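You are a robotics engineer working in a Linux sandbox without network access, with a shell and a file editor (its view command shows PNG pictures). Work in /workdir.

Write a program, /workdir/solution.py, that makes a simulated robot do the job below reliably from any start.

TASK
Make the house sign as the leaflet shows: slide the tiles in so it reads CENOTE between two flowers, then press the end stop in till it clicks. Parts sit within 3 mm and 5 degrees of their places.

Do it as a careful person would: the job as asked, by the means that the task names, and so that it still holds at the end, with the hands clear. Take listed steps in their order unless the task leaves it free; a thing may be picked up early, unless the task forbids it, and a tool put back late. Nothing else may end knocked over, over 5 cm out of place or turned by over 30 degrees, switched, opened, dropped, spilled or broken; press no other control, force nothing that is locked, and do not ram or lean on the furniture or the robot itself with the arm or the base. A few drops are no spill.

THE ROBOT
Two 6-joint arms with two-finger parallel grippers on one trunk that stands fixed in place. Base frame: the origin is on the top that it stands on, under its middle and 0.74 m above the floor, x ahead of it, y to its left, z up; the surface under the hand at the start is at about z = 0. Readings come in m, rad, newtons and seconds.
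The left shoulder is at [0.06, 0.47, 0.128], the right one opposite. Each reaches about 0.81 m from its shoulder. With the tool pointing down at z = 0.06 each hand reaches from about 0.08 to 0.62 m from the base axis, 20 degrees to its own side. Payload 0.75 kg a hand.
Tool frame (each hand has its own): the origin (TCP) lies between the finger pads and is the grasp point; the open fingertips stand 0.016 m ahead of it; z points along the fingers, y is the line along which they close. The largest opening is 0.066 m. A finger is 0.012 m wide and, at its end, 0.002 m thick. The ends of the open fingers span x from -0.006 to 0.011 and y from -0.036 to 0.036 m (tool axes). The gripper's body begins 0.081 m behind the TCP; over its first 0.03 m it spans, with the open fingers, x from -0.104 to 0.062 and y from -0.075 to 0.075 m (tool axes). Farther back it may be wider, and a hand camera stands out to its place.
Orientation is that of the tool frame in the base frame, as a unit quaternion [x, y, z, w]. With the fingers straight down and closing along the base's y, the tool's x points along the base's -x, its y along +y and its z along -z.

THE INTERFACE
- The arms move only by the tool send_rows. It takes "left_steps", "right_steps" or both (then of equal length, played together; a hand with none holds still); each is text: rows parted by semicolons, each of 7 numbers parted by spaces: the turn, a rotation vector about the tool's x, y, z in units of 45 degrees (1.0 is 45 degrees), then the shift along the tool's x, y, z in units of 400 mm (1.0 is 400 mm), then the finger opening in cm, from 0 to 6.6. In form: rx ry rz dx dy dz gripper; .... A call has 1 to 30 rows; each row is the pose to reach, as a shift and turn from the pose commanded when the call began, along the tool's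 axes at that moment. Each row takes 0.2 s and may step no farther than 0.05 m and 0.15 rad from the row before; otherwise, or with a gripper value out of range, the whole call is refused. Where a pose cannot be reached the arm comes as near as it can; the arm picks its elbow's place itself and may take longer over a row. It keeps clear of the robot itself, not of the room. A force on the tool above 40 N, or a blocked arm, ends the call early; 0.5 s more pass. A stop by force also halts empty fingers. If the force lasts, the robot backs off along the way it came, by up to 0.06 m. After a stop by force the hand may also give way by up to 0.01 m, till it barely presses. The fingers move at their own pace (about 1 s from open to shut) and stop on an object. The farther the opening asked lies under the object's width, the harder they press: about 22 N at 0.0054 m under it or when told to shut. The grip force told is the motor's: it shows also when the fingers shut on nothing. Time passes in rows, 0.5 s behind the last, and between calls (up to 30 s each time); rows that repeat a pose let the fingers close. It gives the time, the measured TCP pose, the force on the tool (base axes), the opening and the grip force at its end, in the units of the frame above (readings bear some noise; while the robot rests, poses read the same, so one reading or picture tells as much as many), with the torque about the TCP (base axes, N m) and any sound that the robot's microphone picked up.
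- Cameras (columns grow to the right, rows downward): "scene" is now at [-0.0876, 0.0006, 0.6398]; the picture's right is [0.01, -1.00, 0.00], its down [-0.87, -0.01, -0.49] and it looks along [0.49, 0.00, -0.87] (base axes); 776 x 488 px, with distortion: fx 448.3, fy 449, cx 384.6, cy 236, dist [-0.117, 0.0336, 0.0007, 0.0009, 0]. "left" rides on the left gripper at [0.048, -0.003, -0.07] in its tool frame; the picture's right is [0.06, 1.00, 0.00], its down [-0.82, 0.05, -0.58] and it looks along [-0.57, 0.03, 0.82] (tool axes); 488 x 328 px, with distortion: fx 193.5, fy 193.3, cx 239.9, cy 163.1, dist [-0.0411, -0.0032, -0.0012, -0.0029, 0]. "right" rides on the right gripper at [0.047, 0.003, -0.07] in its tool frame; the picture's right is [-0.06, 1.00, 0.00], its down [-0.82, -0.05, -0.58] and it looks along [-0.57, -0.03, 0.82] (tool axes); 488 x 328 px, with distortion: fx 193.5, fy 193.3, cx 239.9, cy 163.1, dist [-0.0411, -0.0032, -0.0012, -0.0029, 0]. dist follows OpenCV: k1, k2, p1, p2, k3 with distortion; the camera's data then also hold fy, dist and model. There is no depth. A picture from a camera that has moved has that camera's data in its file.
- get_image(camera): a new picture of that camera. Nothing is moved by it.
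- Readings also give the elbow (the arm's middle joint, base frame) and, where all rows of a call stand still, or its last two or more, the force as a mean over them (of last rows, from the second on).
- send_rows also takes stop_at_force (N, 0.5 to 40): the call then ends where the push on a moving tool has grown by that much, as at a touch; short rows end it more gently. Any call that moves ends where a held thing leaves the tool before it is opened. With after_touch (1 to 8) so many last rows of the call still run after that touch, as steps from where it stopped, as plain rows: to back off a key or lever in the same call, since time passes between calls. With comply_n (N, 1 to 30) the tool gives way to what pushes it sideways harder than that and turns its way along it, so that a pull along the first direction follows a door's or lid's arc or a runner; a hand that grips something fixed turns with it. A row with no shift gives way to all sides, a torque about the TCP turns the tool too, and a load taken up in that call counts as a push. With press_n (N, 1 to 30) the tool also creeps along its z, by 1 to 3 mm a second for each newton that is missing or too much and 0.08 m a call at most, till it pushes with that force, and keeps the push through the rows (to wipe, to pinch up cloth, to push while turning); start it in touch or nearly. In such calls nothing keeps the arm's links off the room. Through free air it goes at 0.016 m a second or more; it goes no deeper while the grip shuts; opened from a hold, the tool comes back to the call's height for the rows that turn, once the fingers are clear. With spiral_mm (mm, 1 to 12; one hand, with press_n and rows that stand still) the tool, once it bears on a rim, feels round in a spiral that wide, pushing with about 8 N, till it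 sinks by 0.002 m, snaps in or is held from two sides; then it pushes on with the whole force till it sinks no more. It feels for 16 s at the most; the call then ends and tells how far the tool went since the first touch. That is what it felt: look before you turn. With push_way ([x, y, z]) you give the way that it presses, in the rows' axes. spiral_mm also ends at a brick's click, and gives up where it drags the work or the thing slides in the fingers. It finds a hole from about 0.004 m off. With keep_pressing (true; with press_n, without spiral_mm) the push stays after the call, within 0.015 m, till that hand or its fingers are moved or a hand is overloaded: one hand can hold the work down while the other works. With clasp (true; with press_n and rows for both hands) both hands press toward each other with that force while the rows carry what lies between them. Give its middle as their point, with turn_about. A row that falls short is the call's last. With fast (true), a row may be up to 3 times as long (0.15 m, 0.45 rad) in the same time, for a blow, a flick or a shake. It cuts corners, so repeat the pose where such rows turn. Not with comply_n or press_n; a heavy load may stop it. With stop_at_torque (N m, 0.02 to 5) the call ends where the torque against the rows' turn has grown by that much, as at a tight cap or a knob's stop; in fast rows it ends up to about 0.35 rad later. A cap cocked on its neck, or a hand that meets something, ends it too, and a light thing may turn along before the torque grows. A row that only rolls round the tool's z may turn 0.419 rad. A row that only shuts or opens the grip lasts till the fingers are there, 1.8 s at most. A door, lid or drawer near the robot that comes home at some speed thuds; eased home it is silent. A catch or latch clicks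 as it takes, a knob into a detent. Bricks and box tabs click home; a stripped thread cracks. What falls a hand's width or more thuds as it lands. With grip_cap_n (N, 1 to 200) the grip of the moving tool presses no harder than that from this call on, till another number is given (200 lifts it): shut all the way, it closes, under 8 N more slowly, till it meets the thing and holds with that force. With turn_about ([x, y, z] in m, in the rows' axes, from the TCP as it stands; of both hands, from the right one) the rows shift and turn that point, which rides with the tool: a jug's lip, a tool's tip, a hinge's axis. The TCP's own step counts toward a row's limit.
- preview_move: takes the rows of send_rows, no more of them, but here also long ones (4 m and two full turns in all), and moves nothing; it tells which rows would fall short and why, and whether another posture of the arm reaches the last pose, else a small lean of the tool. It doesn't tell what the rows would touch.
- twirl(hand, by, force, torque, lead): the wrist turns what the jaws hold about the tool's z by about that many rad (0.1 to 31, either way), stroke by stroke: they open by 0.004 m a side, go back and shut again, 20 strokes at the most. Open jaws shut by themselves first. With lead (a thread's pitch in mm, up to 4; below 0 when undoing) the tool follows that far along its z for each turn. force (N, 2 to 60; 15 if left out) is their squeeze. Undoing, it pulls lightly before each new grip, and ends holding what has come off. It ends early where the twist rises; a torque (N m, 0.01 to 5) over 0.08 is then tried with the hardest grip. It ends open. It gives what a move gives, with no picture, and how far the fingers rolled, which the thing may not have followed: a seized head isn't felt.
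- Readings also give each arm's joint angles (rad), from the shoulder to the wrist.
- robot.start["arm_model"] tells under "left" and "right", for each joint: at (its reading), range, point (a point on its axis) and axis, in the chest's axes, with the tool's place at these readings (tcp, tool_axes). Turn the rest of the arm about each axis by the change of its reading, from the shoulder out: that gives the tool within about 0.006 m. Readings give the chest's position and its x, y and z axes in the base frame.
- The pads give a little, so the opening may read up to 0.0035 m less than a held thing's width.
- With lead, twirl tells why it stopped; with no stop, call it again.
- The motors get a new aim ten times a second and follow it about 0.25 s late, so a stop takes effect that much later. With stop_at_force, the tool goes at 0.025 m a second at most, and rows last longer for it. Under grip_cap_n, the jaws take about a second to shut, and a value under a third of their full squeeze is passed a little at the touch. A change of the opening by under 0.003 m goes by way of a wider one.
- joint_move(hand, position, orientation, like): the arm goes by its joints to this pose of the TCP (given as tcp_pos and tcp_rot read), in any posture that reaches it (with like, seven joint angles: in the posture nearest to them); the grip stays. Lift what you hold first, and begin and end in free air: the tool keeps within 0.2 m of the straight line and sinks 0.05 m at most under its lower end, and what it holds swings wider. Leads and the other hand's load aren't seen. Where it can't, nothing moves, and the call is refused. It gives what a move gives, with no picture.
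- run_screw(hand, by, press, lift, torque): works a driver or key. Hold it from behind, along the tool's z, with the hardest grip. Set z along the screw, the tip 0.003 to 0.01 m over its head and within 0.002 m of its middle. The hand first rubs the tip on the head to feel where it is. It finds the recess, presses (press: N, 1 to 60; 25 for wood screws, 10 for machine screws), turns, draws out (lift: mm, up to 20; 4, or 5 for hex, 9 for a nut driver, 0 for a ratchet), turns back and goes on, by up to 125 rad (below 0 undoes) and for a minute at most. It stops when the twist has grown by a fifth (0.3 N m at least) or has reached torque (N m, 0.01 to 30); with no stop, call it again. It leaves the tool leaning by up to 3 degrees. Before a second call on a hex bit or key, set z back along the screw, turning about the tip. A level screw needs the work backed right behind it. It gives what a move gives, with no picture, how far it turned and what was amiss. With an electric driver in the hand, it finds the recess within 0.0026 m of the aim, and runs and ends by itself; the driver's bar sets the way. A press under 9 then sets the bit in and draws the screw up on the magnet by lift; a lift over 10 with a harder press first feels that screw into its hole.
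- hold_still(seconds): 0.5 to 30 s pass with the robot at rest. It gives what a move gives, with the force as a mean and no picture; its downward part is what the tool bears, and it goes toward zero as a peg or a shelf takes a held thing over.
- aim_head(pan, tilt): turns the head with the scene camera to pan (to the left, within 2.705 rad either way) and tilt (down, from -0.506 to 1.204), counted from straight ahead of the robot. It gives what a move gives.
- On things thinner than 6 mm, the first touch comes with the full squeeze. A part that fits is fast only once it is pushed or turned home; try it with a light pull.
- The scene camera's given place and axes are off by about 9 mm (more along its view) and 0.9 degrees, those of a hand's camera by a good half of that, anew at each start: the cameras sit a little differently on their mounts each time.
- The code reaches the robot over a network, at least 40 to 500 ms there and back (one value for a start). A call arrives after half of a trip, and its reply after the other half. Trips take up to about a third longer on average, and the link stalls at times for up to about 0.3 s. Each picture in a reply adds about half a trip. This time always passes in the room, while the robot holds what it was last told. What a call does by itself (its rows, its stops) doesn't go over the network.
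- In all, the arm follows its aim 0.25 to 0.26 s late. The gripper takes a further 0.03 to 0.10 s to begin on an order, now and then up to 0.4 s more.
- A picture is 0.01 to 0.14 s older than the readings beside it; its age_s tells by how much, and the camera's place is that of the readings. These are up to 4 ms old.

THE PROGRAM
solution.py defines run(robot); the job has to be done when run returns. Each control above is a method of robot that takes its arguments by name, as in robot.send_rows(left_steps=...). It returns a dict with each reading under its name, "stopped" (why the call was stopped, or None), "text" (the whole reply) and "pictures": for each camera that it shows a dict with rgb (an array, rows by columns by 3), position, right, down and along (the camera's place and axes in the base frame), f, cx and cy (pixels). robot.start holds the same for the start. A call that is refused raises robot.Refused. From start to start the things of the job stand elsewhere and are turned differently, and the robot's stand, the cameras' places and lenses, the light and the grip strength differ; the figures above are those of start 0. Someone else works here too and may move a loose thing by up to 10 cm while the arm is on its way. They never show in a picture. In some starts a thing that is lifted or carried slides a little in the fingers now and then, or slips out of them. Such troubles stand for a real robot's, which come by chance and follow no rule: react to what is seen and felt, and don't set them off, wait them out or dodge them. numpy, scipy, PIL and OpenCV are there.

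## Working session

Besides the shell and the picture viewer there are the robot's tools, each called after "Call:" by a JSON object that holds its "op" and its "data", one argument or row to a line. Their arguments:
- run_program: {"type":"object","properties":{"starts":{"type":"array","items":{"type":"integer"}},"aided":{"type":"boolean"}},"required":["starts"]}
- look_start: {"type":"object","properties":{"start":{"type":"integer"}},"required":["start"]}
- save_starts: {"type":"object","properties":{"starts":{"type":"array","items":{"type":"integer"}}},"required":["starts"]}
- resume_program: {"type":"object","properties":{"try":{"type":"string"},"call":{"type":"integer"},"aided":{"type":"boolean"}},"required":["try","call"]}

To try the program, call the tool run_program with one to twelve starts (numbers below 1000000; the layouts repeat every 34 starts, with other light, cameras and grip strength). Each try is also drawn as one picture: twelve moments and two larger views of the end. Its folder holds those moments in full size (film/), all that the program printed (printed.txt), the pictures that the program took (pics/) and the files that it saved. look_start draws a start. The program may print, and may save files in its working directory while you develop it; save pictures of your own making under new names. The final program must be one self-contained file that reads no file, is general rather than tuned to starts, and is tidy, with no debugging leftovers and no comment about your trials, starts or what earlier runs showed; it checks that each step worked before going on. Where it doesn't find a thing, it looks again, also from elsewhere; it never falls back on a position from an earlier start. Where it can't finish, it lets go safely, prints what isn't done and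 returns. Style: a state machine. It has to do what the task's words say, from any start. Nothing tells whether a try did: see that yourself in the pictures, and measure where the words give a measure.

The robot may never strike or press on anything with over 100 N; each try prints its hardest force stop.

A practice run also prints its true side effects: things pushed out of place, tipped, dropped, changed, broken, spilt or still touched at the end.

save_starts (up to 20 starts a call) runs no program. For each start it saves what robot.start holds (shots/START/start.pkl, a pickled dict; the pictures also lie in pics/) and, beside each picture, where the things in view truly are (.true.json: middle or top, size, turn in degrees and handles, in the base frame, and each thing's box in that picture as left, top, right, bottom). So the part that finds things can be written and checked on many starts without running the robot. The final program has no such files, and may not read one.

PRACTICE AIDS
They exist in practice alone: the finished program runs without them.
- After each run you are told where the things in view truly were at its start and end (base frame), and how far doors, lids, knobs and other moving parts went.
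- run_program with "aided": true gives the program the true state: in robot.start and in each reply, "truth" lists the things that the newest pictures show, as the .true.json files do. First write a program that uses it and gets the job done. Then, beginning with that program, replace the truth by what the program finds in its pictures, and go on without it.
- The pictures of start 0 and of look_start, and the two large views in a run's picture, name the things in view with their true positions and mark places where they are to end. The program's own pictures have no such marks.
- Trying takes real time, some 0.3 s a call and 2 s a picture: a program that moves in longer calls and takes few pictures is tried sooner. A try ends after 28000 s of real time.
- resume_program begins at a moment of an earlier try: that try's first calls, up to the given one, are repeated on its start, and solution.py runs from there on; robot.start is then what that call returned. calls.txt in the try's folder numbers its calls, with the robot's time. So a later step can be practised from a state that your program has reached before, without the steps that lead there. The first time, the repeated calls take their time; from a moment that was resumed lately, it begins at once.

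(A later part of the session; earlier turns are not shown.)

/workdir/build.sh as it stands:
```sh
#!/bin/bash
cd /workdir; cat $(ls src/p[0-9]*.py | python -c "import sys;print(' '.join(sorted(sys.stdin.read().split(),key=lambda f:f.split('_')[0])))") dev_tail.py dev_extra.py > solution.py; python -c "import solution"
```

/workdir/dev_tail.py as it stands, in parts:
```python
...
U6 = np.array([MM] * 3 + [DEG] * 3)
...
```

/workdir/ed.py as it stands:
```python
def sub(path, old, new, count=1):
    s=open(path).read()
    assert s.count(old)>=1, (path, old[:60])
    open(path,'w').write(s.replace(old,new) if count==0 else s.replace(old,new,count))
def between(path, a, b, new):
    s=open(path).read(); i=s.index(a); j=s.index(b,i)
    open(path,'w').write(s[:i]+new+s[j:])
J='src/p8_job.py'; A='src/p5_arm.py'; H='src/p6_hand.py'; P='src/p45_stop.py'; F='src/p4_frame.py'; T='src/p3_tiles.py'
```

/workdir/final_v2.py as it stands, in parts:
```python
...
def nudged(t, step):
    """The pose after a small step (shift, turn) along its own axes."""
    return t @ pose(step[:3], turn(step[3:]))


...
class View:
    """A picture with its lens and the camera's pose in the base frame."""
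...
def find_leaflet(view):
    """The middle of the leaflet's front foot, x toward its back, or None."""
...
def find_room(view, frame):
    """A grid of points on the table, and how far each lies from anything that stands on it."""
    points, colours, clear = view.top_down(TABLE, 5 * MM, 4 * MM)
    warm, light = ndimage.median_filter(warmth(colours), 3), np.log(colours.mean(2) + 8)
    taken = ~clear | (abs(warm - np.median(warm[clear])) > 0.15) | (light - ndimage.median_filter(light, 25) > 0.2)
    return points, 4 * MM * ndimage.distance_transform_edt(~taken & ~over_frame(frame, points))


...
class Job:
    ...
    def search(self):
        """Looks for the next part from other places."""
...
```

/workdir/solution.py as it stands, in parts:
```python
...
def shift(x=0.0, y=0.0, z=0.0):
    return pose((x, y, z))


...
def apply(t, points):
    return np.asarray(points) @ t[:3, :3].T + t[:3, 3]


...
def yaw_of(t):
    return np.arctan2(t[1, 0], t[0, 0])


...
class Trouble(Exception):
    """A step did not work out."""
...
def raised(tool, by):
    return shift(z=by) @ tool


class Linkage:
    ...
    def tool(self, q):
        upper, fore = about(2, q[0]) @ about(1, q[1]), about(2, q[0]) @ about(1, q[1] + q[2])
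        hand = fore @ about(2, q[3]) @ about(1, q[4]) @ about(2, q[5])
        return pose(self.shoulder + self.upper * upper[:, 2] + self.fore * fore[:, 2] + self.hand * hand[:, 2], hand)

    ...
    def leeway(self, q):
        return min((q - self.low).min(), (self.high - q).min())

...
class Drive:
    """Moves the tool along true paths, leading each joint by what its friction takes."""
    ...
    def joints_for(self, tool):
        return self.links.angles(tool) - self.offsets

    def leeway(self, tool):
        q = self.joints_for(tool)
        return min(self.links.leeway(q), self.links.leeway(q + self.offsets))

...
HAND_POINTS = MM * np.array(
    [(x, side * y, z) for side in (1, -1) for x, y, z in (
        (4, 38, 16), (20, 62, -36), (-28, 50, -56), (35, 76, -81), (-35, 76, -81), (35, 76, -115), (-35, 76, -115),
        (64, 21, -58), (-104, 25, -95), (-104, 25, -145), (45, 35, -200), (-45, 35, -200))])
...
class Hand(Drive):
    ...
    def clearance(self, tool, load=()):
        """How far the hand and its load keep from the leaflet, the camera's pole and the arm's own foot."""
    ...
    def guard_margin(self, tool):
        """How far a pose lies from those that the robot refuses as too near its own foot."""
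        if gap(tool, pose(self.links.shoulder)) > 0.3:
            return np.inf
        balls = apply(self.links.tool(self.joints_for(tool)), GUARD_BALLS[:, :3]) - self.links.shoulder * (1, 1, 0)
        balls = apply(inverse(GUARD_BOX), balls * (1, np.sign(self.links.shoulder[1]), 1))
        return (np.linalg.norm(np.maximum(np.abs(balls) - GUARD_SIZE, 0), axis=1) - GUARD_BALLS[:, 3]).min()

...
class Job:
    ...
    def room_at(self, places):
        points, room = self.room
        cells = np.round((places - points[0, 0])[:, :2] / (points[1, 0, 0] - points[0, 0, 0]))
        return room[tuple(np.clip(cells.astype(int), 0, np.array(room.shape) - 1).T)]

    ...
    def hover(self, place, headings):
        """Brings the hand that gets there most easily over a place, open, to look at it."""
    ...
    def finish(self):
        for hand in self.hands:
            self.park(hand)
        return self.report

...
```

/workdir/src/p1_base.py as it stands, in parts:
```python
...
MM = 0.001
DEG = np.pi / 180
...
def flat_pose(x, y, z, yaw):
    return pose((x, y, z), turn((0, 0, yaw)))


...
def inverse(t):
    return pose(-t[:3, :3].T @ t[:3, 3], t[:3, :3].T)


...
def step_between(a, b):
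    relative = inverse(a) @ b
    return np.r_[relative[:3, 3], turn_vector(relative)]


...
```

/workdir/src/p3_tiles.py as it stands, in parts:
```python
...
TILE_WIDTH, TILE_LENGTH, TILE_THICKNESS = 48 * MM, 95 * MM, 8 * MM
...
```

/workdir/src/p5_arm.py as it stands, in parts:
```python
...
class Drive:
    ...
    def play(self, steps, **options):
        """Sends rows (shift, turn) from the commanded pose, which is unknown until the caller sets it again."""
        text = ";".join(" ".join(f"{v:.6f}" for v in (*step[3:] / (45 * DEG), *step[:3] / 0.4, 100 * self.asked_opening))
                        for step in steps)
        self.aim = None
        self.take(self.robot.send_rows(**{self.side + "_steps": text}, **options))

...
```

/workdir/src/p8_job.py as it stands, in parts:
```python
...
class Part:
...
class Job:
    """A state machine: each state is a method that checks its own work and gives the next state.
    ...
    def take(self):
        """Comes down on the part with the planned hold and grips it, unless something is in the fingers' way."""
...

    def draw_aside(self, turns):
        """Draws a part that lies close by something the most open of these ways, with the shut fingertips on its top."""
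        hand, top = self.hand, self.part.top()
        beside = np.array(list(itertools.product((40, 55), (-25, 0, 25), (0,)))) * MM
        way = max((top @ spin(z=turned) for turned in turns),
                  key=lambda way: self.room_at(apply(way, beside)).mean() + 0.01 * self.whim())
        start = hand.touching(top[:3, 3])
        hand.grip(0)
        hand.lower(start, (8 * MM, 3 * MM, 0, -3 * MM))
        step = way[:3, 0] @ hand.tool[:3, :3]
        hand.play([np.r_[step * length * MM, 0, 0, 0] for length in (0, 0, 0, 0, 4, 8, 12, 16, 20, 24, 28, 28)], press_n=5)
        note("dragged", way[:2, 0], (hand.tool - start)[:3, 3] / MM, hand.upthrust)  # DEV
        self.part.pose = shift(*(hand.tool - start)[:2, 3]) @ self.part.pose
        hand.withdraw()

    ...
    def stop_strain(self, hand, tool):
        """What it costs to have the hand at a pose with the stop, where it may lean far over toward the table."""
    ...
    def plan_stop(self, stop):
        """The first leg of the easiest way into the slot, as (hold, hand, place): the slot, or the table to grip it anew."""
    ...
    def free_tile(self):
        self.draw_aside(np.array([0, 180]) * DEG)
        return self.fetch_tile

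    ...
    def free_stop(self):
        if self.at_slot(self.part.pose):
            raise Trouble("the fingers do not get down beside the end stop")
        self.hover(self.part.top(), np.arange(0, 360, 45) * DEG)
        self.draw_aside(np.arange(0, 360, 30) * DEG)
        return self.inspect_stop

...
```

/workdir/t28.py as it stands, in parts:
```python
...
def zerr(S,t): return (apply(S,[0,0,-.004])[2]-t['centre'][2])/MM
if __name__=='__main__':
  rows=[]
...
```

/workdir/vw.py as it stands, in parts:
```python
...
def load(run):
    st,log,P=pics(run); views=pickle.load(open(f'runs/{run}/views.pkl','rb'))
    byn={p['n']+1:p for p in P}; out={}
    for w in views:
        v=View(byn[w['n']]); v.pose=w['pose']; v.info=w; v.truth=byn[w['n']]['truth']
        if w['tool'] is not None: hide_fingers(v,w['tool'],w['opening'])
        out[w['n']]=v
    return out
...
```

```bash
cd /workdir && grep offsets runs/025_start32672/notes.txt; python3 -c "
import pickle
st,a=pickle.load(open('runs/021_start10210/moment.pkl','rb')); print([k for k in st][20:])"; cat dev_tail.py; grep -m3 -A3 "survey 8" runs/025_start32672/notes.txt | cut -c1-150
```

```text
[39] offsets [array([ 2.42, -0.95,  1.42, -6.51, -0.22, -5.55]), array([ 0.74,  0.74, -0.29, -1.84, -0.72,  4.26])] [ 13.23  -1.01 -17.45   1.     0.13  -1.25]
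['chest position', 'chest axes', 'head pan, tilt', 'truth', 'pictures', 'arm_model']


import pickle, time, traceback
np.set_printoptions(precision=2, suppress=True, linewidth=200)
U6 = np.array([MM] * 3 + [DEG] * 3)
_notes = []
def note(*a):
    _notes.append('[%d] ' % len(_R.log) + ' '.join('%.2f' % x if isinstance(x, float) else str(x) for x in a))
class Logged:
    def __init__(s, robot):
        s._r = robot; s.start = robot.start; s.Refused = robot.Refused; s.log = []; s.last = {}
    def __getattr__(s, name):
        f = getattr(s._r, name)
        def call(**k):
            r = f(**k)
            if name == 'get_image': r['state'] = s.last
            else:
                s.last = {**s.last, **{a: b for a, b in r.items() if a not in ('pictures', 'text', 'truth')}}
                odd = [l for l in r['text'].split('\n') if not l.startswith(('left_', 'right_', 'time_s', 'chest', 'head pan', 'left joints', 'right joints'))]
            s.log.append((name, k, r))
            if name != 'get_image' and odd: note('TEXT', r['stopped'], odd)
            return r
        return call
_views = []
def _keep(cls, name):
    f = getattr(cls, name)
    def g(self, *a, **k):
        v = f(self, *a, **k)
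        _views.append(dict(n=len(_R.log), pose=v.pose.copy(), side=getattr(self, 'side', 'scene'), tool=getattr(self, 'tool', None), opening=getattr(self, 'opening', None),
                           frame=_J.frame, hold=_J.hold, kind=_J.part and _J.part.kind, part=_J.part and _J.part.pose))
        return v
    setattr(cls, name, g)
_keep(Hand, 'look'); _keep(Job, 'overview')
def run(robot):
    global _R, _J
    _R = Logged(robot); _J = Job(_R)
    try:
        _J.run()
    except Exception:
        note(traceback.format_exc()); print(traceback.format_exc()[-500:])
    finally:
        open('notes.txt', 'w').write('\n'.join(_notes) + '\n')
        pickle.dump((_R.start, _R.log), open('log.pkl', 'wb')); pickle.dump(_views, open('views.pkl', 'wb')); pickle.dump(_moves, open('moves.pkl', 'wb'))
_moves = []
_follow = Drive.follow
def _f(self, tools):
    q0, learned, free = self.q.copy(), np.zeros((2, 6)), True
    _follow(self, tools)
    _moves.append(dict(n=len(_R.log), side=self.side, q0=q0, path=np.array([self.joints_for(t) for t in tools]), q=self.q.copy(), free=free, learned=learned, band=self.band(self.q), opening=self.opening))
Drive.follow = _f
[360] == survey 8 left 709.60
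[362] in line * -368.10 -0.73 True False
[362] in line C -320.12 -1.22 True False
[362] in line E -272.11 -1.14 True False
--
[362] survey 8 [241.31 171.64  10.09   0.     0.    79.2 ] 
end stop [ 338.08 -301.04   19.02    0.1    -0.05  150.86]
[362] == choose 8 left 714.10
[362] == inspect_stop 8 left 714.10
```

```bash
cd /workdir && python3 - <<'EOF'
from ed import *
sub(J,'''        hand.play([np.r_[step * length * MM, 0, 0, 0] for length in (0, 0, 0, 0, 4, 8, 12, 16, 20, 24, 28, 28)], press_n=5)
''','''        hand.play([np.r_[step * along, 0, 0, 0] for along in np.linspace(-0.3, 1.1, 15).clip(0, 1) * length], press_n=5)
''')
sub(J,'def draw_aside(self, turns):','def draw_aside(self, length, turns):')
sub(J,'self.draw_aside(np.array([0, 180]) * DEG)','self.draw_aside(32 * MM, np.array([0, 180]) * DEG)')
sub(J,'self.draw_aside(np.arange(0, 360, 30) * DEG)','self.draw_aside(48 * MM, np.arange(0, 360, 30) * DEG)')
EOF
cat > dev_extra.py <<'EOF'
def _c(self):
    self.count = 8
    for hand, o in zip(self.hands, ([2.42, -0.95, 1.42, -6.51, -0.22, -5.55], [0.74, 0.74, -0.29, -1.84, -0.72, 4.26])):
        hand.offsets = np.array(o) * DEG; hand.take(hand.reply)
    self.correction = np.array([13.23, -1.01, -17.45, 1., 0.13, -1.25]) * U6
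    self.newest = Part("*", flat_pose(-0.033, 0, TILE_THICKNESS, 0))
    return self.survey
_c.__name__ = 'calibrate'
Job.calibrate = _c
EOF
./build.sh
```

```text
(no output)
```

Call:
{"op": "resume_program", "data": {
  "try": "024_start32672",
  "call": 286,
  "aided": true
}}

```text
start 32672: the program ran to its end; ended at 884 s after 123 calls; force stops 3, the hardest at 40 N; side effects: none; picture: runs/026_start32672/film.png
truly, at the start (base frame, m): iron sign frame middle [0.197, 0.009, 0.01], turned 79.0 degrees; flower tile middle [0.429, -0.061, 0.015], turned -90.0 degrees; letter tile middle [0.399, 0.178, 0.016], turned -87.0 degrees; letter tile middle [0.405, -0.23, 0.016], turned 90.0 degrees; letter tile middle [0.4, 0.359, 0.016], turned -89.0 degrees; letter tile middle [0.414, 0.025, 0.016], turned -89.0 degrees; letter tile middle [0.405, 0.277, 0.016], turned 84.0 degrees; letter tile middle [0.404, 0.097, 0.016], turned -82.0 degrees; flower tile middle [0.405, -0.15, 0.016], turned -90.0 degrees; end stop middle [0.336, -0.301, 0.013], turned -29.0 degrees; leaflet middle [0.605, 0.114, 0.133], turned -92.0 degrees
truly, at the end (base frame, m): iron sign frame middle [0.197, 0.009, 0.01], turned 79.0 degrees; flower tile middle [0.237, 0.141, 0.014], turned 79.0 degrees; letter tile middle [0.18, -0.141, 0.014], turned 79.0 degrees; letter tile middle [0.228, 0.094, 0.014], turned 79.0 degrees; letter tile middle [0.199, -0.047, 0.014], turned 79.0 degrees; letter tile middle [0.209, 0.0, 0.014], turned 79.0 degrees; letter tile middle [0.218, 0.047, 0.014], turned 79.0 degrees; letter tile middle [0.19, -0.094, 0.014], turned 79.0 degrees; flower tile middle [0.17, -0.188, 0.014], turned 79.0 degrees; end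 stop middle [0.235, -0.5, 0.007], turned 46.0 degrees
fetch_stop: the right arm stopped short (stopped in row 5 (right hand): the force on the tool passed its limit at 40 N (the readings are from after the stop); the commanded pose is now the measured one)
fetch_stop: the right arm stopped short (stopped in row 5 (right hand): the force on the tool passed its limit at 40 N (the readings are from after the stop); the commanded pose is now the measured one)
fetch_stop: the right arm stopped short (stopped in row 5 (right hand): the force on the tool passed its limit at 40 N (the readings are from after the stop); the commanded pose is now the measured one)
rest_stop: the right arm cannot reach that far
recover: the right arm stopped short (out of reach)
recover: the right arm stopped short (out of reach)
recover: the right arm stopped short (out of reach)
recover: the right arm stopped short (out of reach)
recover: the right arm stopped short (out of reach)
recover: the right arm stopped short (out of reach)
Not done: the tiles are in, but the end stop has not clicked home.
```

```bash
cd /workdir && awk '/== inspect_stop/{p=1} p' runs/026_start32672/notes.txt | grep -v "in line" | cut -c1-330 | head -130
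```

```text
[18] == inspect_stop 8 None 627.00
[20] stop [ 266.35 -334.69    7.07 -112.65   25.95  112.77] [-1. -0.  0.] [-0.66 -0.21  0.08]
[20] == fetch_stop 8 right 644.40
[20] plan stop 17.82 right 3 -40.00 5 [324.   0.  17.   0.   0.  30.]
[22] again 0.9651792 [-0.14 -1.47  9.46 -0.51 -1.69  1.05]
[23] stage 25 [0.01 0.13 0.13] -2.00
[24] stage 16 [-0.32  1.05 -0.47] 1.50
[25] stage 8 [-0.54  2.07 -2.22] 2.60
[26] TEXT stopped in row 5 (right hand): the force on the tool passed its limit at 40 N (the readings are from after the stop); the commanded pose is now the measured one ['stops so far: 1, the hardest at 40 N', 'stopped in row 5 (right hand): the force on the tool passed its limit at 40 N (the readings are from after the stop);
[26] TROUBLE the right arm stopped short (stopped in row 5 (right hand): the force on the tool passed its limit at 40 N (the readings are from after the stop); the commanded pose is now the measured one)
[26] == recover 8 right 658.50
[27] TEXT None ['stops so far: 1, the hardest at 40 N']
[28] TEXT None ['stops so far: 1, the hardest at 40 N']
[28] == survey 8 right 661.30
[29] TEXT None ['stops so far: 1, the hardest at 40 N']
[30] survey 8 [241.36 171.53  10.04   0.     0.    79.21] 
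end stop [ 267.09 -334.12    6.99 -115.56   21.56  115.76]
[30] == choose 8 right 665.20
[30] == inspect_stop 8 right 665.20
[31] TEXT None ['stops so far: 1, the hardest at 40 N']
[32] stop [ 266.25 -334.5     7.07 -113.16   25.31  112.73] [-1.   -0.01 -0.  ] [-0.84 -0.38  0.07]
[32] == fetch_stop 8 right 681.30
[32] plan stop 18.51 right 3 -40.00 5 [324.   0.  17.   0.   0.  30.]
[33] TEXT None ['stops so far: 1, the hardest at 40 N']
[34] again 0.96500623 [-0.2  -1.5   9.17 -0.49 -2.    0.98]
[35] TEXT None ['stops so far: 1, the hardest at 40 N']
[35] stage 25 [0.2  0.94 0.43] -2.00
[36] TEXT None ['stops so far: 1, the hardest at 40 N']
[36] stage 16 [ 0.34  0.94 -0.54] 1.80
[37] TEXT None ['stops so far: 1, the hardest at 40 N']
[37] stage 8 [-0.41  2.41 -2.32] 6.60
[38] TEXT stopped in row 5 (right hand): the force on the tool passed its limit at 40 N (the readings are from after the stop); the commanded pose is now the measured one ['stops so far: 2, the hardest at 40 N', 'stopped in row 5 (right hand): the force on the tool passed its limit at 40 N (the readings are from after the stop);
[38] TROUBLE the right arm stopped short (stopped in row 5 (right hand): the force on the tool passed its limit at 40 N (the readings are from after the stop); the commanded pose is now the measured one)
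[38] == recover 8 right 695.50
[39] TEXT None ['stops so far: 2, the hardest at 40 N']
[40] TEXT None ['stops so far: 2, the hardest at 40 N']
[40] == survey 8 right 698.20
[41] TEXT None ['stops so far: 2, the hardest at 40 N']
[42] survey 8 [241.25 171.63  10.13   0.     0.    79.19] 
end stop [ 266.91 -334.48    7.   -115.04   22.57  115.08]
[42] == choose 8 right 702.40
[42] == inspect_stop 8 right 702.40
[43] TEXT None ['stops so far: 2, the hardest at 40 N']
[44] stop [ 266.53 -334.68    7.07 -112.68   26.18  112.28] [-1. -0. -0.] [-0.38 -0.2   0.07]
[44] == fetch_stop 8 right 718.90
[44] plan stop 18.86 right 3 -40.00 5 [324.   0.  17.   0.   0.  30.]
[45] TEXT None ['stops so far: 2, the hardest at 40 N']
[46] again 0.96474063 [-0.17 -1.21  9.7  -1.3  -1.83  1.03]
[47] TEXT None ['stops so far: 2, the hardest at 40 N']
[47] stage 25 [-0.01  0.7   0.37] -1.90
[48] TEXT None ['stops so far: 2, the hardest at 40 N']
[48] stage 16 [-0.44  1.84 -0.9 ] 3.60
[49] TEXT None ['stops so far: 2, the hardest at 40 N']
[49] stage 8 [-0.51  2.7  -2.02] 7.20
[50] TEXT stopped in row 5 (right hand): the force on the tool passed its limit at 40 N (the readings are from after the stop); the commanded pose is now the measured one ['stops so far: 3, the hardest at 40 N', 'stopped in row 5 (right hand): the force on the tool passed its limit at 40 N (the readings are from after the stop);
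[50] TROUBLE the right arm stopped short (stopped in row 5 (right hand): the force on the tool passed its limit at 40 N (the readings are from after the stop); the commanded pose is now the measured one)
[50] == recover 8 right 733.00
[51] TEXT None ['stops so far: 3, the hardest at 40 N']
[52] TEXT None ['stops so far: 3, the hardest at 40 N']
[52] == survey 8 right 735.30
[53] TEXT None ['stops so far: 3, the hardest at 40 N']
[54] survey 8 [241.27 171.44  10.2    0.     0.    79.26] 
end stop [ 267.01 -334.4     6.99 -115.44   21.97  115.43]
[54] == choose 8 right 739.70
[54] == inspect_stop 8 right 739.70
[55] TEXT None ['stops so far: 3, the hardest at 40 N']
[56] stop [ 266.81 -334.14    6.99 -113.01   25.99  112.72] [-1. -0. -0.] [-0.2   0.26 -0.  ]
[56] == fetch_stop 8 right 756.30
[56] plan stop 19.74 right 3 -40.00 5 [324.   0.  17.   0.   0.  30.]
[57] TEXT None ['stops so far: 3, the hardest at 40 N']
[58] again 0.96436465 [-0.21 -0.81  9.32 -0.15 -1.6   1.23]
[59] TEXT None ['stops so far: 3, the hardest at 40 N']
[59] stage 25 [0.35 0.57 0.4 ] -1.10
[60] TEXT None ['stops so far: 3, the hardest at 40 N']
[60] stage 16 [ 0.16  1.43 -0.63] -0.90
[61] TEXT None ['stops so far: 3, the hardest at 40 N']
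[61] stage 8 [-0.45  2.61 -2.69] 6.40
[62] TEXT None ['stops so far: 3, the hardest at 40 N']
[62] stage 0 [-2.45  6.87 -7.53] 23.80
[63] TEXT None ['stops so far: 3, the hardest at 40 N']
[63] == free_stop 8 right 773.70
[64] TEXT None ['stops so far: 3, the hardest at 40 N']
[65] TEXT None ['stops so far: 3, the hardest at 40 N']
[66] TEXT None ['stops so far: 3, the hardest at 40 N']
[67] TEXT None ['stops so far: 3, the hardest at 40 N']
[68] TEXT None ['stops so far: 3, the hardest at 40 N']
[69] TEXT None ['stops so far: 3, the hardest at 40 N']
[70] TEXT None ['stops so far: 3, the hardest at 40 N']
[70] dragged [-0.73 -0.68] [-23.7  -26.88   0.14] 12.90
[71] TEXT None ['stops so far: 3, the hardest at 40 N']
[72] TEXT None ['stops so far: 3, the hardest at 40 N']
[72] == inspect_stop 8 right 795.40
[73] TEXT None ['stops so far: 3, the hardest at 40 N']
[74] stop [ 237.68 -365.38    7.07 -113.32   25.32  113.06] [-1. -0. -0.] [ 2.6  -9.17 -0.1 ]
[74] == fetch_stop 8 right 800.20
[74] plan stop 25.45 right 3 -90.00 44 [ 304.   -412.      7.     90.73   52.38  -90.73]
[75] TEXT None ['stops so far: 3, the hardest at 40 N']
[76] again 0.9608923 [-0.13 -0.65  0.36  0.3   0.17  0.63]
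[77] TEXT None ['stops so far: 3, the hardest at 40 N']
[77] stage 25 [-1.02  0.27 -0.54] 0.30
[78] TEXT None ['stops so far: 3, the hardest at 40 N']
[78] stage 16 [-0.42  0.95 -0.01] 0.50
[79] TEXT None ['stops so far: 3, the hardest at 40 N']
[79] stage 8 [-0.5   0.53 -0.58] -0.60
[80] TEXT None ['stops so far: 3, the hardest at 40 N']
[80] stage 0 [-0.07  0.08 -0.54] -0.20
[80] grasp miss [-0.07  0.08 -0.04] -0.20
[81] TEXT None ['stops so far: 3, the hardest at 40 N']
[81] gripped 47.20 30.60
[82] TEXT None ['stops so far: 3, the hardest at 40 N']
[83] held stop 0.9952636 [-0.52  0.23  0.81  0.02 -1.62  0.15]
[83] held stop 0.99501336 [-0.37  0.22  0.85  0.03 -0.13  0.12]
[83] held 0.99501336 [-0.37  0.22  0.85  0.03 -0.13  0.12]
[83] == rest_stop 8 right 816.70
[84] TEXT None ['stops so far: 3, the hardest at 40 N']
[85] held stop 0.99625444 [-0.35  0.04  0.38  0.05 -1.23  0.04]
[85] held stop 0.99609226 [-0.18  0.05  0.38  0.05 -0.12  0.04]
[85] held 0.99609226 [-0.18  0.05  0.38  0.05 -0.12  0.04]
[86] TEXT None ['stops so far: 3, the hardest at 40 N']
[87] TEXT None ['stops so far: 3, the hardest at 40 N']
[88] TEXT None ['stops so far: 3, the hardest at 40 N']
[89] TEXT None ['stops so far: 3, the hardest at 40 N']
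[89] down [ 0.3   0.73 -0.54  0.05  0.33  0.16]
[90] TEXT None ['stops so far: 3, the hardest at 40 N']
[91] TEXT None ['stops so far: 3, the hardest at 40 N']
[92] TEXT None ['stops so far: 3, the hardest at 40 N']
[92] == inspect_stop 8 right 834.50
[93] TEXT None ['stops so far: 3, the hardest at 40 N']
[94] stop [ 305.11 -412.23    7.03   91.66   51.78  -90.42] [-1.    0.01 -0.01] [-0.02  0.07  0.23]
[94] == fetch_stop 8 right 837.00
```

View /workdir/runs/026_start32672/film.png

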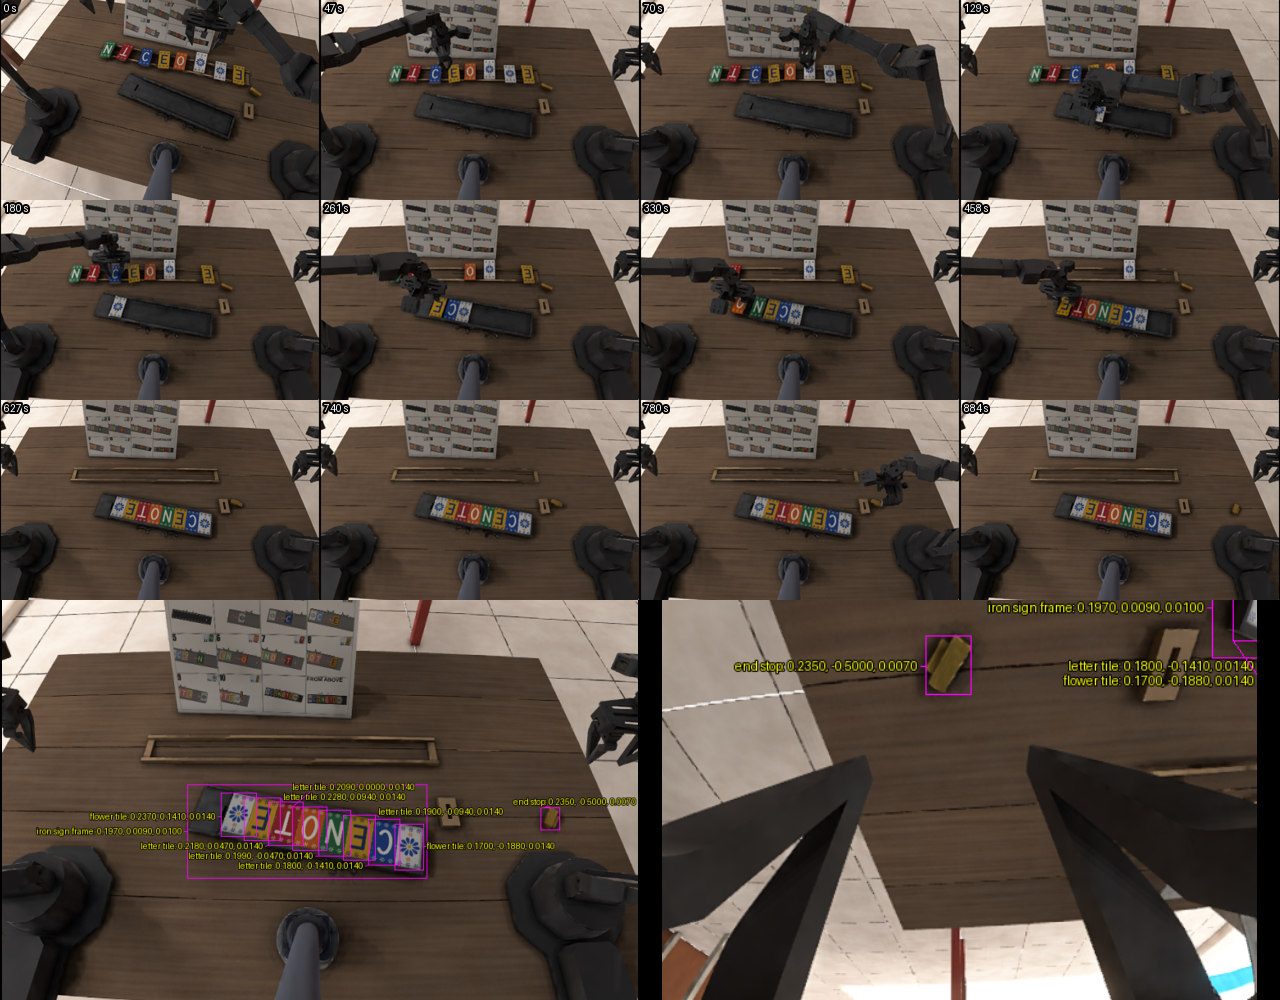

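```bash
cd /workdir && awk '/^\[94\]/{p=1} p' runs/026_start32672/notes.txt | grep -v -E "in line|TEXT None \['stops so far: 3, the hardest at 40 N'\]$" | cut -c1-520 | head -40; python3 - <<'EOF'
import pickle, numpy as np
np.set_printoptions(precision=3,suppress=True,linewidth=200)
st,log=pickle.load(open('runs/026_start32672/log.pkl','rb'))
for i,(n,k,r) in enumerate(log):
    if i>=93 and n!='get_image':
        print(i+1,n,len(k.get('right_steps','').split(';')),r['right_tcp_pos'],r['right_joint angles'],r['right_finger_gap'],r['right_force'])
EOF
```

```text
[94] stop [ 305.11 -412.23    7.03   91.66   51.78  -90.42] [-1.    0.01 -0.01] [-0.02  0.07  0.23]
[94] == fetch_stop 8 right 837.00
[94] plan stop 21.13 right 3 -40.00 5 [324.   0.  17.   0.   0.  30.]
[96] again 0.9655663 [ 0.36 -0.96  8.29  2.78 -0.9   1.09]
[97] stage 25 [ 0.81 -0.89  0.07] -2.50
[98] stage 16 [ 0.5  -1.41 -0.09] -1.60
[99] stage 8 [ 0.24 -0.59 -0.15] 0.50
[100] stage 0 [ 0.7   0.81 -0.17] -3.20
[100] grasp miss [0.7  0.81 0.33] -3.20
[101] gripped 47.00 29.80
[103] held stop 0.99307257 [ 1.47  0.03 -1.17  0.02 -9.32 -0.28]
[103] held 0.99307257 [ 1.47  0.03 -1.17  0.02 -9.32 -0.28]
[103] == rest_stop 8 right 854.50
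[103] TROUBLE the right arm cannot reach that far
[103] == recover 8 right 854.50
[104] TEXT None ["right hand out of reach, approached as far as the arm can: row 6 (row 6: the arm would meet the robot's body; short by 0.004 m and 0.017 rad)", 'stops so far: 3, the hardest at 40 N']
[104] TROUBLE the right arm stopped short (out of reach)
[104] == recover 8 right 856.90
[107] TEXT None ["right hand out of reach, approached as far as the arm can: row 4 (row 4: the arm would meet the robot's body; short by 0.007 m and 0.0 rad)", 'stops so far: 3, the hardest at 40 N']
[107] TROUBLE the right arm stopped short (out of reach)
[107] == recover 8 right 860.80
[110] TEXT None ["right hand out of reach, approached as far as the arm can: row 4 (row 4: the arm would meet the robot's body; short by 0.007 m and 0.0 rad)", 'stops so far: 3, the hardest at 40 N']
[110] TROUBLE the right arm stopped short (out of reach)
[110] == recover 8 right 864.60
[113] TEXT None ["right hand out of reach, approached as far as the arm can: row 4 (row 4: the arm would meet the robot's body; short by 0.008 m and 0.0 rad)", 'stops so far: 3, the hardest at 40 N']
[113] TROUBLE the right arm stopped short (out of reach)
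[113] == recover 8 right 868.40
[116] TEXT None ["right hand out of reach, approached as far as the arm can: row 4 (row 4: the arm would meet the robot's body; short by 0.008 m and 0.0 rad)", 'stops so far: 3, the hardest at 40 N']
[116] TROUBLE the right arm stopped short (out of reach)
[116] == recover 8 right 872.10
[119] TEXT None ["right hand out of reach, approached as far as the arm can: row 4 (row 4: the arm would meet the robot's body; short by 0.007 m and 0.0 rad)", 'stops so far: 3, the hardest at 40 N']
[119] TROUBLE the right arm stopped short (out of reach)
[119] == recover 8 right 876.00
[122] == finish 8 right 879.40
[123] == report 8 right 883.70
95 send_rows 15 [0.2865, -0.4519, 0.0541] [-0.679, -0.122, 0.0, 2.712, 1.11, 1.063, -2.599] 0.066 [2.3, 0.0, 0.3]
97 send_rows 6 [0.2883, -0.4445, 0.0405] [-0.628, -0.103, 0.0, 2.765, 1.223, 0.969, -2.663] 0.0569 [5.6, 0.6, -2.5]
98 send_rows 5 [0.2927, -0.4393, 0.035] [-0.588, -0.075, 0.0, 2.77, 1.285, 0.939, -2.7] 0.0569 [4.4, -0.8, -1.6]
99 send_rows 5 [0.2957, -0.434, 0.03] [-0.553, -0.044, 0.0, 2.77, 1.333, 0.92, -2.73] 0.0569 [2.2, 1.1, 0.5]
100 send_rows 5 [0.2983, -0.4284, 0.0241] [-0.517, -0.012, 0.0, 2.772, 1.382, 0.901, -2.754] 0.0569 [-0.2, -1.2, -3.2]
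101 send_rows 1 [0.2987, -0.4285, 0.0243] [-0.517, -0.012, 0.0, 2.772, 1.386, 0.901, -2.766] 0.047 [3.7, -3.4, -0.3]
102 send_rows 7 [0.2956, -0.4263, 0.0415] [-0.517, -0.11, 0.0, 2.766, 1.293, 0.929, -2.613] 0.047 [-3.7, 1.3, -7.1]
104 send_rows 14 [0.264, -0.4717, 0.0678] [-0.92, -0.133, 0.0, 2.737, 1.031, 1.222, -2.705] 0.047 [-3.9, 10.0, 1.2]
105 send_rows 3 [0.2634, -0.4721, 0.1081] [-0.925, -0.297, 0.0, 2.681, 0.97, 1.36, -2.496] 0.047 [1.7, 2.0, -11.7]
106 joint_move 1 [0.2632, -0.4722, 0.1088] [-0.927, -0.3, 0.0, 2.679, 0.969, 1.361, -2.499] 0.047 [0.1, 3.3, 3.3]
107 send_rows 11 [0.2624, -0.4818, 0.0739] [-0.986, -0.108, 0.0, 2.714, 1.011, 1.281, -2.738] 0.047 [2.4, -2.5, 7.9]
108 send_rows 3 [0.2599, -0.4777, 0.1119] [-0.986, -0.276, 0.0, 2.679, 0.969, 1.407, -2.534] 0.047 [2.4, 1.1, -11.4]
109 joint_move 1 [0.26, -0.4778, 0.1126] [-0.986, -0.279, 0.0, 2.677, 0.969, 1.408, -2.532] 0.047 [0.5, -0.9, 0.8]
110 send_rows 11 [0.2618, -0.483, 0.0746] [-0.998, -0.105, 0.0, 2.714, 1.011, 1.29, -2.744] 0.047 [2.0, -2.5, 7.4]
111 send_rows 3 [0.2594, -0.4793, 0.1122] [-1.0, -0.269, 0.0, 2.679, 0.97, 1.414, -2.543] 0.047 [1.7, 2.7, -11.1]
112 joint_move 1 [0.2595, -0.4796, 0.1132] [-1.0, -0.274, 0.0, 2.679, 0.969, 1.417, -2.546] 0.047 [-0.3, 3.3, 3.4]
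113 send_rows 11 [0.2614, -0.4826, 0.0743] [-0.998, -0.105, 0.0, 2.717, 1.012, 1.29, -2.747] 0.047 [0.2, -4.0, 7.1]
114 send_rows 3 [0.2592, -0.4782, 0.1129] [-0.998, -0.274, 0.0, 2.681, 0.97, 1.419, -2.541] 0.047 [1.6, 1.4, -12.4]
115 joint_move 1 [0.2591, -0.4782, 0.1139] [-0.997, -0.278, 0.0, 2.679, 0.969, 1.419, -2.539] 0.047 [-3.3, -0.3, 1.4]
116 send_rows 11 [0.2615, -0.4827, 0.0749] [-0.998, -0.105, 0.0, 2.714, 1.009, 1.292, -2.745] 0.047 [2.4, -2.1, 7.4]
117 send_rows 3 [0.2591, -0.4789, 0.113] [-1.0, -0.272, 0.0, 2.679, 0.97, 1.419, -2.541] 0.047 [1.5, 2.2, -11.6]
118 joint_move 1 [0.2593, -0.4793, 0.1135] [-1.0, -0.274, 0.0, 2.677, 0.969, 1.421, -2.543] 0.047 [0.4, -0.5, 0.5]
119 send_rows 11 [0.262, -0.4826, 0.0749] [-0.997, -0.105, 0.0, 2.714, 1.012, 1.292, -2.744] 0.047 [0.9, -3.1, 6.8]
120 send_rows 3 [0.2595, -0.4779, 0.1129] [-0.995, -0.272, 0.0, 2.681, 0.972, 1.417, -2.543] 0.047 [2.0, 1.8, -11.3]
121 joint_move 1 [0.2595, -0.478, 0.1142] [-0.995, -0.278, 0.0, 2.679, 0.97, 1.421, -2.541] 0.047 [0.2, -0.1, 0.9]
122 send_rows 1 [0.2595, -0.478, 0.1142] [-0.995, -0.278, 0.0, 2.679, 0.97, 1.421, -2.541] 0.0569 [0.3, -1.0, 1.3]
123 send_rows 18 [0.2555, -0.4939, 0.2009] [-0.154, -0.534, 0.0, 2.159, 0.033, 1.524, -0.216] 0.0569 [-2.0, 0.5, -2.8]
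```

```bash
cd /workdir && nproc && free -g | head -2 && : > dev_extra.py && cat > mkworlds.py <<'EOF'
import glob, re, pickle, sys, numpy as np, importlib.util
from multiprocessing import Pool
sp=importlib.util.spec_from_file_location('s','final_v2.py'); s=importlib.util.module_from_spec(sp); sys.modules['s']=s; sp.loader.exec_module(s)
MM,DEG=s.MM,s.DEG; U6=np.r_[[MM]*3,[DEG]*3]
def nums(t): return np.array(t.split(),float)
def one(d):
    notes=open(d+'/notes.txt').read()
    m=re.search(r'offsets \[array\(\[([^\]]*)\]\), array\(\[([^\]]*)\]\)\] \[([^\]]*)\]',notes)
    m2=re.search(r'\[(\d+)\] survey 8 \[([^\]]*)\] \nend stop \[([^\]]*)\]',notes)
    if not m or not m2: return None
    start,log=pickle.load(open(d+'/log.pkl','rb'))
    view=s.View(log[int(m2[1])-1][2]['pictures']['scene']); view.pose=s.nudged(view.pose,nums(m[3])*U6)
    frame=s.nudged(np.eye(4),nums(m2[2])*U6); stop=s.nudged(np.eye(4),nums(m2[3])*U6)
    start={k:v for k,v in start.items() if k not in('pictures','text')}
    return dict(name=d,start=start,offsets=[nums(m[i].replace(',',' '))*DEG for i in (1,2)],frame=frame,stop=stop,room=s.find_room(view,frame),leaflet=s.find_leaflet(view))
if __name__=='__main__':
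    ds=[d for r in ('014','016','017','018','023','025') for d in sorted(glob.glob(f'runs/{r}_start*'))]
    W={}
    for w in Pool(4).map(one,ds):
        if w: W[int(w['name'].split('start')[1])%34]=w
    pickle.dump(W,open('worlds.pkl','wb')); print(sorted(W))
    for k in sorted(W): print(k,(W[k]['stop'][:3,3]/MM).round(),W[k]['stop'][2,:3].round(1),end=' | ')
EOF
python3 mkworlds.py
```

```text
2
               total        used        free      shared  buff/cache   available
Mem:               3           0           3           0           0           3
[0, 1, 2, 3, 4, 5, 6, 7, 8, 9, 10, 11, 12, 13, 14, 15, 16, 17, 18, 19, 20, 21, 22, 23, 24, 25, 26, 27, 28, 29, 30, 31, 32, 33]
0 [ 243. -330.   19.] [-0. -0.  1.] | 1 [ 246. -335.   19.] [ 0. -0.  1.] | 2 [ 303. -380.   19.] [-0. -0.  1.] | 3 [ 246. -329.   19.] [-0. -0.  1.] | 4 [ 332. -412.   19.] [ 0. -0.  1.] | 5 [ 264. -327.   19.] [ 0. -0.  1.] | 6 [ 248. -379.   19.] [-0. -0.  1.] | 7 [ 369. -383.   19.] [ 0. -0.  1.] | 8 [ 305. -269.   19.] [-0.  0.  1.] | 9 [ 188. -363.   19.] [ 0. -0.  1.] | 10 [ 360. -390.    7.] [-1.  0.  0.] | 11 [ 297. -481.   19.] [ 0. -0.  1.] | 12 [ 253. -434.   19.] [-0. -0.  1.] | 13 [ 297. -385.   19.] [-0. -0.  1.] | 14 [ 365. -447.   19.] [-0. -0.  1.] | 15 [ 341. -489.   19.] [ 0. -0.  1.] | 16 [ 270. -282.   19.] [-0.  0.  1.] | 17 [ 323. -363.    7.] [-1. -0.  0.] | 18 [ 296. -383.   19.] [-0. -0.  1.] | 19 [ 298. -385.   19.] [-0. -0.  1.] | 20 [ 322. -309.   19.] [-0. -0.  1.] | 21 [ 250. -282.   19.] [-0. -0.  1.] | 22 [ 354. -413.    7.] [-1. -0.  0.] | 23 [ 187. -334.   19.] [ 0. -0.  1.] | 24 [ 250. -353.   19.] [-0. -0.  1.] | 25 [ 238. -383.    7.] [-1. -0.  0.] | 26 [ 371. -414.   19.] [ 0. -0.  1.] | 27 [ 396. -420.   19.] [-0. -0.  1.] | 28 [ 312. -390.   19.] [-0.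 -0.  1.] | 29 [ 245. -487.   19.] [0. 0. 1.] | 30 [ 306. -363.    7.] [-1.  0.  0.] | 31 [ 221. -221.   19.] [ 0. -0.  1.] | 32 [ 338. -301.   19.] [ 0. -0.  1.] | 33 [ 314. -385.   19.] [ 0. -0.  1.] | 
```

```bash
cd /workdir && cat > ksim.py <<'EOF'
"""kinematic run of the stop's route: python3 ksim.py module first count [attitude]"""
import os; os.environ['OMP_NUM_THREADS']=os.environ['OPENBLAS_NUM_THREADS']='1'
import pickle, sys, time, numpy as np, importlib.util
from multiprocessing import Pool
sp=importlib.util.spec_from_file_location('s',sys.argv[1]); s=importlib.util.module_from_spec(sp); sys.modules['s']=s; sp.loader.exec_module(s)
MM,DEG=s.MM,s.DEG
np.set_printoptions(precision=2,suppress=True,linewidth=200)
W=pickle.load(open('worlds.pkl','rb'))
class Robot: pass
class Sim: pass
S=Sim()
def note(*a):
    if a[0]=='plan stop': S.plans.append((round(float(a[1]),1),a[2][0],a[3],int(round(a[4])),tuple(int(v) for v in a[6][:3])))
s.note=note
def setq(h,tool):
    h.tool=tool; h.q=h.joints_for(tool); h.read=h.links.tool(h.q); h.opening=h.asked_opening; h.upthrust=0
def follow(h,tools):
    for t in tools:
        S.leeway=min(S.leeway,h.leeway(t)); S.clear=min(S.clear,h.clearance(t))
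        if h.guard_margin(t)<-1*MM: raise s.Trouble('guard')
        S.low=min(S.low,s.apply(t,s.HAND_POINTS[s.HAND_POINTS[:,2]<-0.05])[:,2].min())
    S.rows+=len(tools); setq(h,tools[-1])
s.Drive.follow=follow
def grip(h,o): h.asked_opening=o; h.opening=o
s.Drive.grip=grip
s.Drive.withdraw=lambda h: follow(h,[s.raised(h.tool,0.045)])
s.Hand.look=lambda h: None
s.brassiness=lambda v: None
s.find_stop=lambda v,f,a: S.job.part.pose
s.fit_stop=lambda v,b,g,sp: (g,1.0,1.0)
s.refined_frame=lambda v,f: f
s.Job.look_past_part=lambda j: None
s.Job.spot_frame=lambda j,v,l=None: j.frame
s.Job.has_grip=lambda j: True
def case(n):
    rng=np.random.default_rng(n); w=W[n%34]; r=Robot(); r.start=w['start']
    j=S.job=s.Job(r); j.frame,j.room,j.count=w['frame'],w['room'],8
    for h,o in zip(j.hands,w['offsets']): h.offsets=o; h.leaflet=w['leaflet']; setq(h,h.home); h.aim=h.home
    for _ in range(1000):
        a=rng.uniform(0,2*np.pi); d=rng.uniform(0.0,0.1); p=w['stop'][:2,3]+d*np.array([np.cos(a),np.sin(a)])
        if j.room_at(np.array([[*p,0]]))[0]>0.022: break
    att={'l':s.LYING,'s':s.STANDING,'u':s.UPSIDE_DOWN,'e':s.ON_END}[sys.argv[4] if len(sys.argv)>4 else 'l']
    stop=s.flat_pose(*p,0,rng.uniform(0,2*np.pi))@att
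    j.loose=[s.Part(s.STOP,stop)]
    S.plans,S.leeway,S.clear,S.low,S.rows=[],9,9,9,0
    state,t0,res=j.inspect_stop,time.time(),'ok'
    try:
        while state!=j.check_stop:
            name=state.__name__; state=state()
        j.hover(j.frame@s.shift(z=12*MM),s.yaw_of(j.frame)+np.array([90,-90])*DEG); j.finish()
    except s.Trouble as e: res=f'{name}: {e}'
    return n,res,(p/MM).round(),S.plans,S.leeway,S.clear,S.low,time.time()-t0
if __name__=='__main__':
    R=Pool(2).map(case,range(int(sys.argv[2]),int(sys.argv[2])+int(sys.argv[3])),1)
    for n,res,p,plans,lee,cl,low,t in R:
        if res!='ok' or plans[0][0]>20 or cl<0 or len(plans)>4: print(n,res,p,plans[:5],'lee %.2f clear %.0f'%(lee,cl/MM))
    ok=[r for r in R if r[1]=='ok']
    print('ok',len(ok),'of',len(R),'cost',np.percentile([r[3][0][0] for r in ok],[10,50,90,100]),'legs',np.bincount([len(r[3]) for r in ok]),
          'leeway',np.percentile([r[4] for r in ok],[0,10,50]),'clear',np.percentile([r[5]/MM for r in ok],[0,10,50]),'low',np.percentile([r[6]/MM for r in ok],[0,10,50]),'time',np.mean([r[7] for r in R]))
EOF
./build.sh && cp solution.py k0.py && time python3 ksim.py k0.py 0 68 l
```

```text
27 fetch_stop: the right arm cannot reach that far [ 468. -453.] [(10.8, 'r', 1, 50, (352, 0, 17))] lee 0.72 clear 89
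57 fetch_stop: the end stop cannot be brought to its slot [ 168. -377.] [] lee 0.49 clear 16
ok 66 of 68 cost [ 8.  12.  12.3 16.1] legs [ 0  0 31 33  2] leeway [0.09 0.24 0.35] clear [ 8.99 19.96 39.67] low [ 3.04 15.87 15.87] time 3.8479429798967697
real	2m12.346s
user	4m19.622s
sys	0m0.294s
```

```bash
cd /workdir && cat > t44.py <<'EOF'
import sys; sys.argv=['x','k0.py']
from ksim import *
import cv2
U6=np.r_[[MM]*3,[DEG]*3]
w=W[32]
start,log=pickle.load(open('runs/026_start32672/log.pkl','rb'))
view=s.View(log[53][2]['pictures']['scene']); view.pose=s.nudged(view.pose,np.array([13.23,-1.01,-17.45,1.,0.13,-1.25])*U6)
room2=s.find_room(view,w['frame']); leaf=s.find_leaflet(view)
print(s.step_between(np.eye(4),leaf)/U6, s.step_between(np.eye(4),w['leaflet'])/U6)
for room in (w['room'],room2):
  for st in ([266.35,-334.69,7.07,-112.65,25.95,112.77],[237.68,-365.38,7.07,-113.32,25.32,113.06]):
    r=Robot(); r.start=w['start']; j=S.job=s.Job(r); j.frame,j.room,j.count=w['frame'],room,8
    for h,o in zip(j.hands,w['offsets']): h.offsets=o; h.leaflet=leaf; setq(h,h.home)
    S.plans=[]; hold,hand,goal=j.plan_stop(s.nudged(np.eye(4),np.array(st)*U6)); print(S.plans)
    for p in (s.nudged(np.eye(4),np.array(st)*U6),goal):
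        t=p@s.inverse(hold); print('   ',j.stop_strain(hand,t),hand.leeway(t),hand.clearance(t),hand.clearance(t@s.shift(z=-0.045)),hand.joints_for(t),hand.links.low,hand.links.high)
im=np.hstack([np.clip(r[1][::-1,::-1]/0.06,0,1)*255 for r in (w['room'],room2)]).astype(np.uint8)
cv2.imwrite('v/m.png',cv2.resize(im,None,fx=2,fy=2,interpolation=0))
EOF
python3 t44.py
```

```text
[512.  120.    0.    0.    0.   -1.5] [512.  120.    0.    0.    0.   -1.5]
[(8.3, 'r', 1, 50, (324, 0, 17))]
    1.4718765431806082 0.495209060440565 0.02821088414106468 0.03198185804711148 [ 1.17  0.18  2.42 -0.95  0.89 -0.79] [-3.05 -1.62  0.2  -1.9   0.2  -3.05] [3.05 1.42 2.91 1.9  2.2  3.05]
    2.309227661160763 0.32619763675767205 0.1188242403947632 0.12786937227789155 [ 0.85  0.66  1.68  1.49  0.54 -2.02] [-3.05 -1.62  0.2  -1.9   0.2  -3.05] [3.05 1.42 2.91 1.9  2.2  3.05]
[(12.2, 'r', 3, -90, (300, -379, 7))]
    0.09463982985592269 0.5349133961185135 0.024260030881940522 0.03818155821557234 [ 0.5  -0.02  2.38  0.03  0.79  0.88] [-3.05 -1.62  0.2  -1.9   0.2  -3.05] [3.05 1.42 2.91 1.9  2.2  3.05]
    0.0795886781230527 0.5965296148204797 0.07731896786690298 0.08733816055524335 [0.33 0.13 2.2  0.03 0.81 0.8 ] [-3.05 -1.62  0.2  -1.9   0.2  -3.05] [3.05 1.42 2.91 1.9  2.2  3.05]
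[(8.3, 'r', 1, 50, (324, 0, 17))]
    1.4718765431806082 0.495209060440565 0.02821088414106468 0.03198185804711148 [ 1.17  0.18  2.42 -0.95  0.89 -0.79] [-3.05 -1.62  0.2  -1.9   0.2  -3.05] [3.05 1.42 2.91 1.9  2.2  3.05]
    2.309227661160763 0.32619763675767205 0.1188242403947632 0.12786937227789155 [ 0.85  0.66  1.68  1.49  0.54 -2.02] [-3.05 -1.62  0.2  -1.9   0.2  -3.05] [3.05 1.42 2.91 1.9  2.2  3.05]
[(12.2, 'r', 3, -90, (304, -411, 7))]
    0.09463982985592269 0.5349133961185135 0.024260030881940522 0.03818155821557234 [ 0.5  -0.02  2.38  0.03  0.79  0.88] [-3.05 -1.62  0.2  -1.9   0.2  -3.05] [3.05 1.42 2.91 1.9  2.2  3.05]
    0.08774690281966165 0.5935018752603305 0.07142033535319306 0.08198653089036859 [ 0.23  0.12  2.22  0.03  0.81 -0.88] [-3.05 -1.62  0.2  -1.9   0.2  -3.05] [3.05 1.42 2.91 1.9  2.2  3.05]
```

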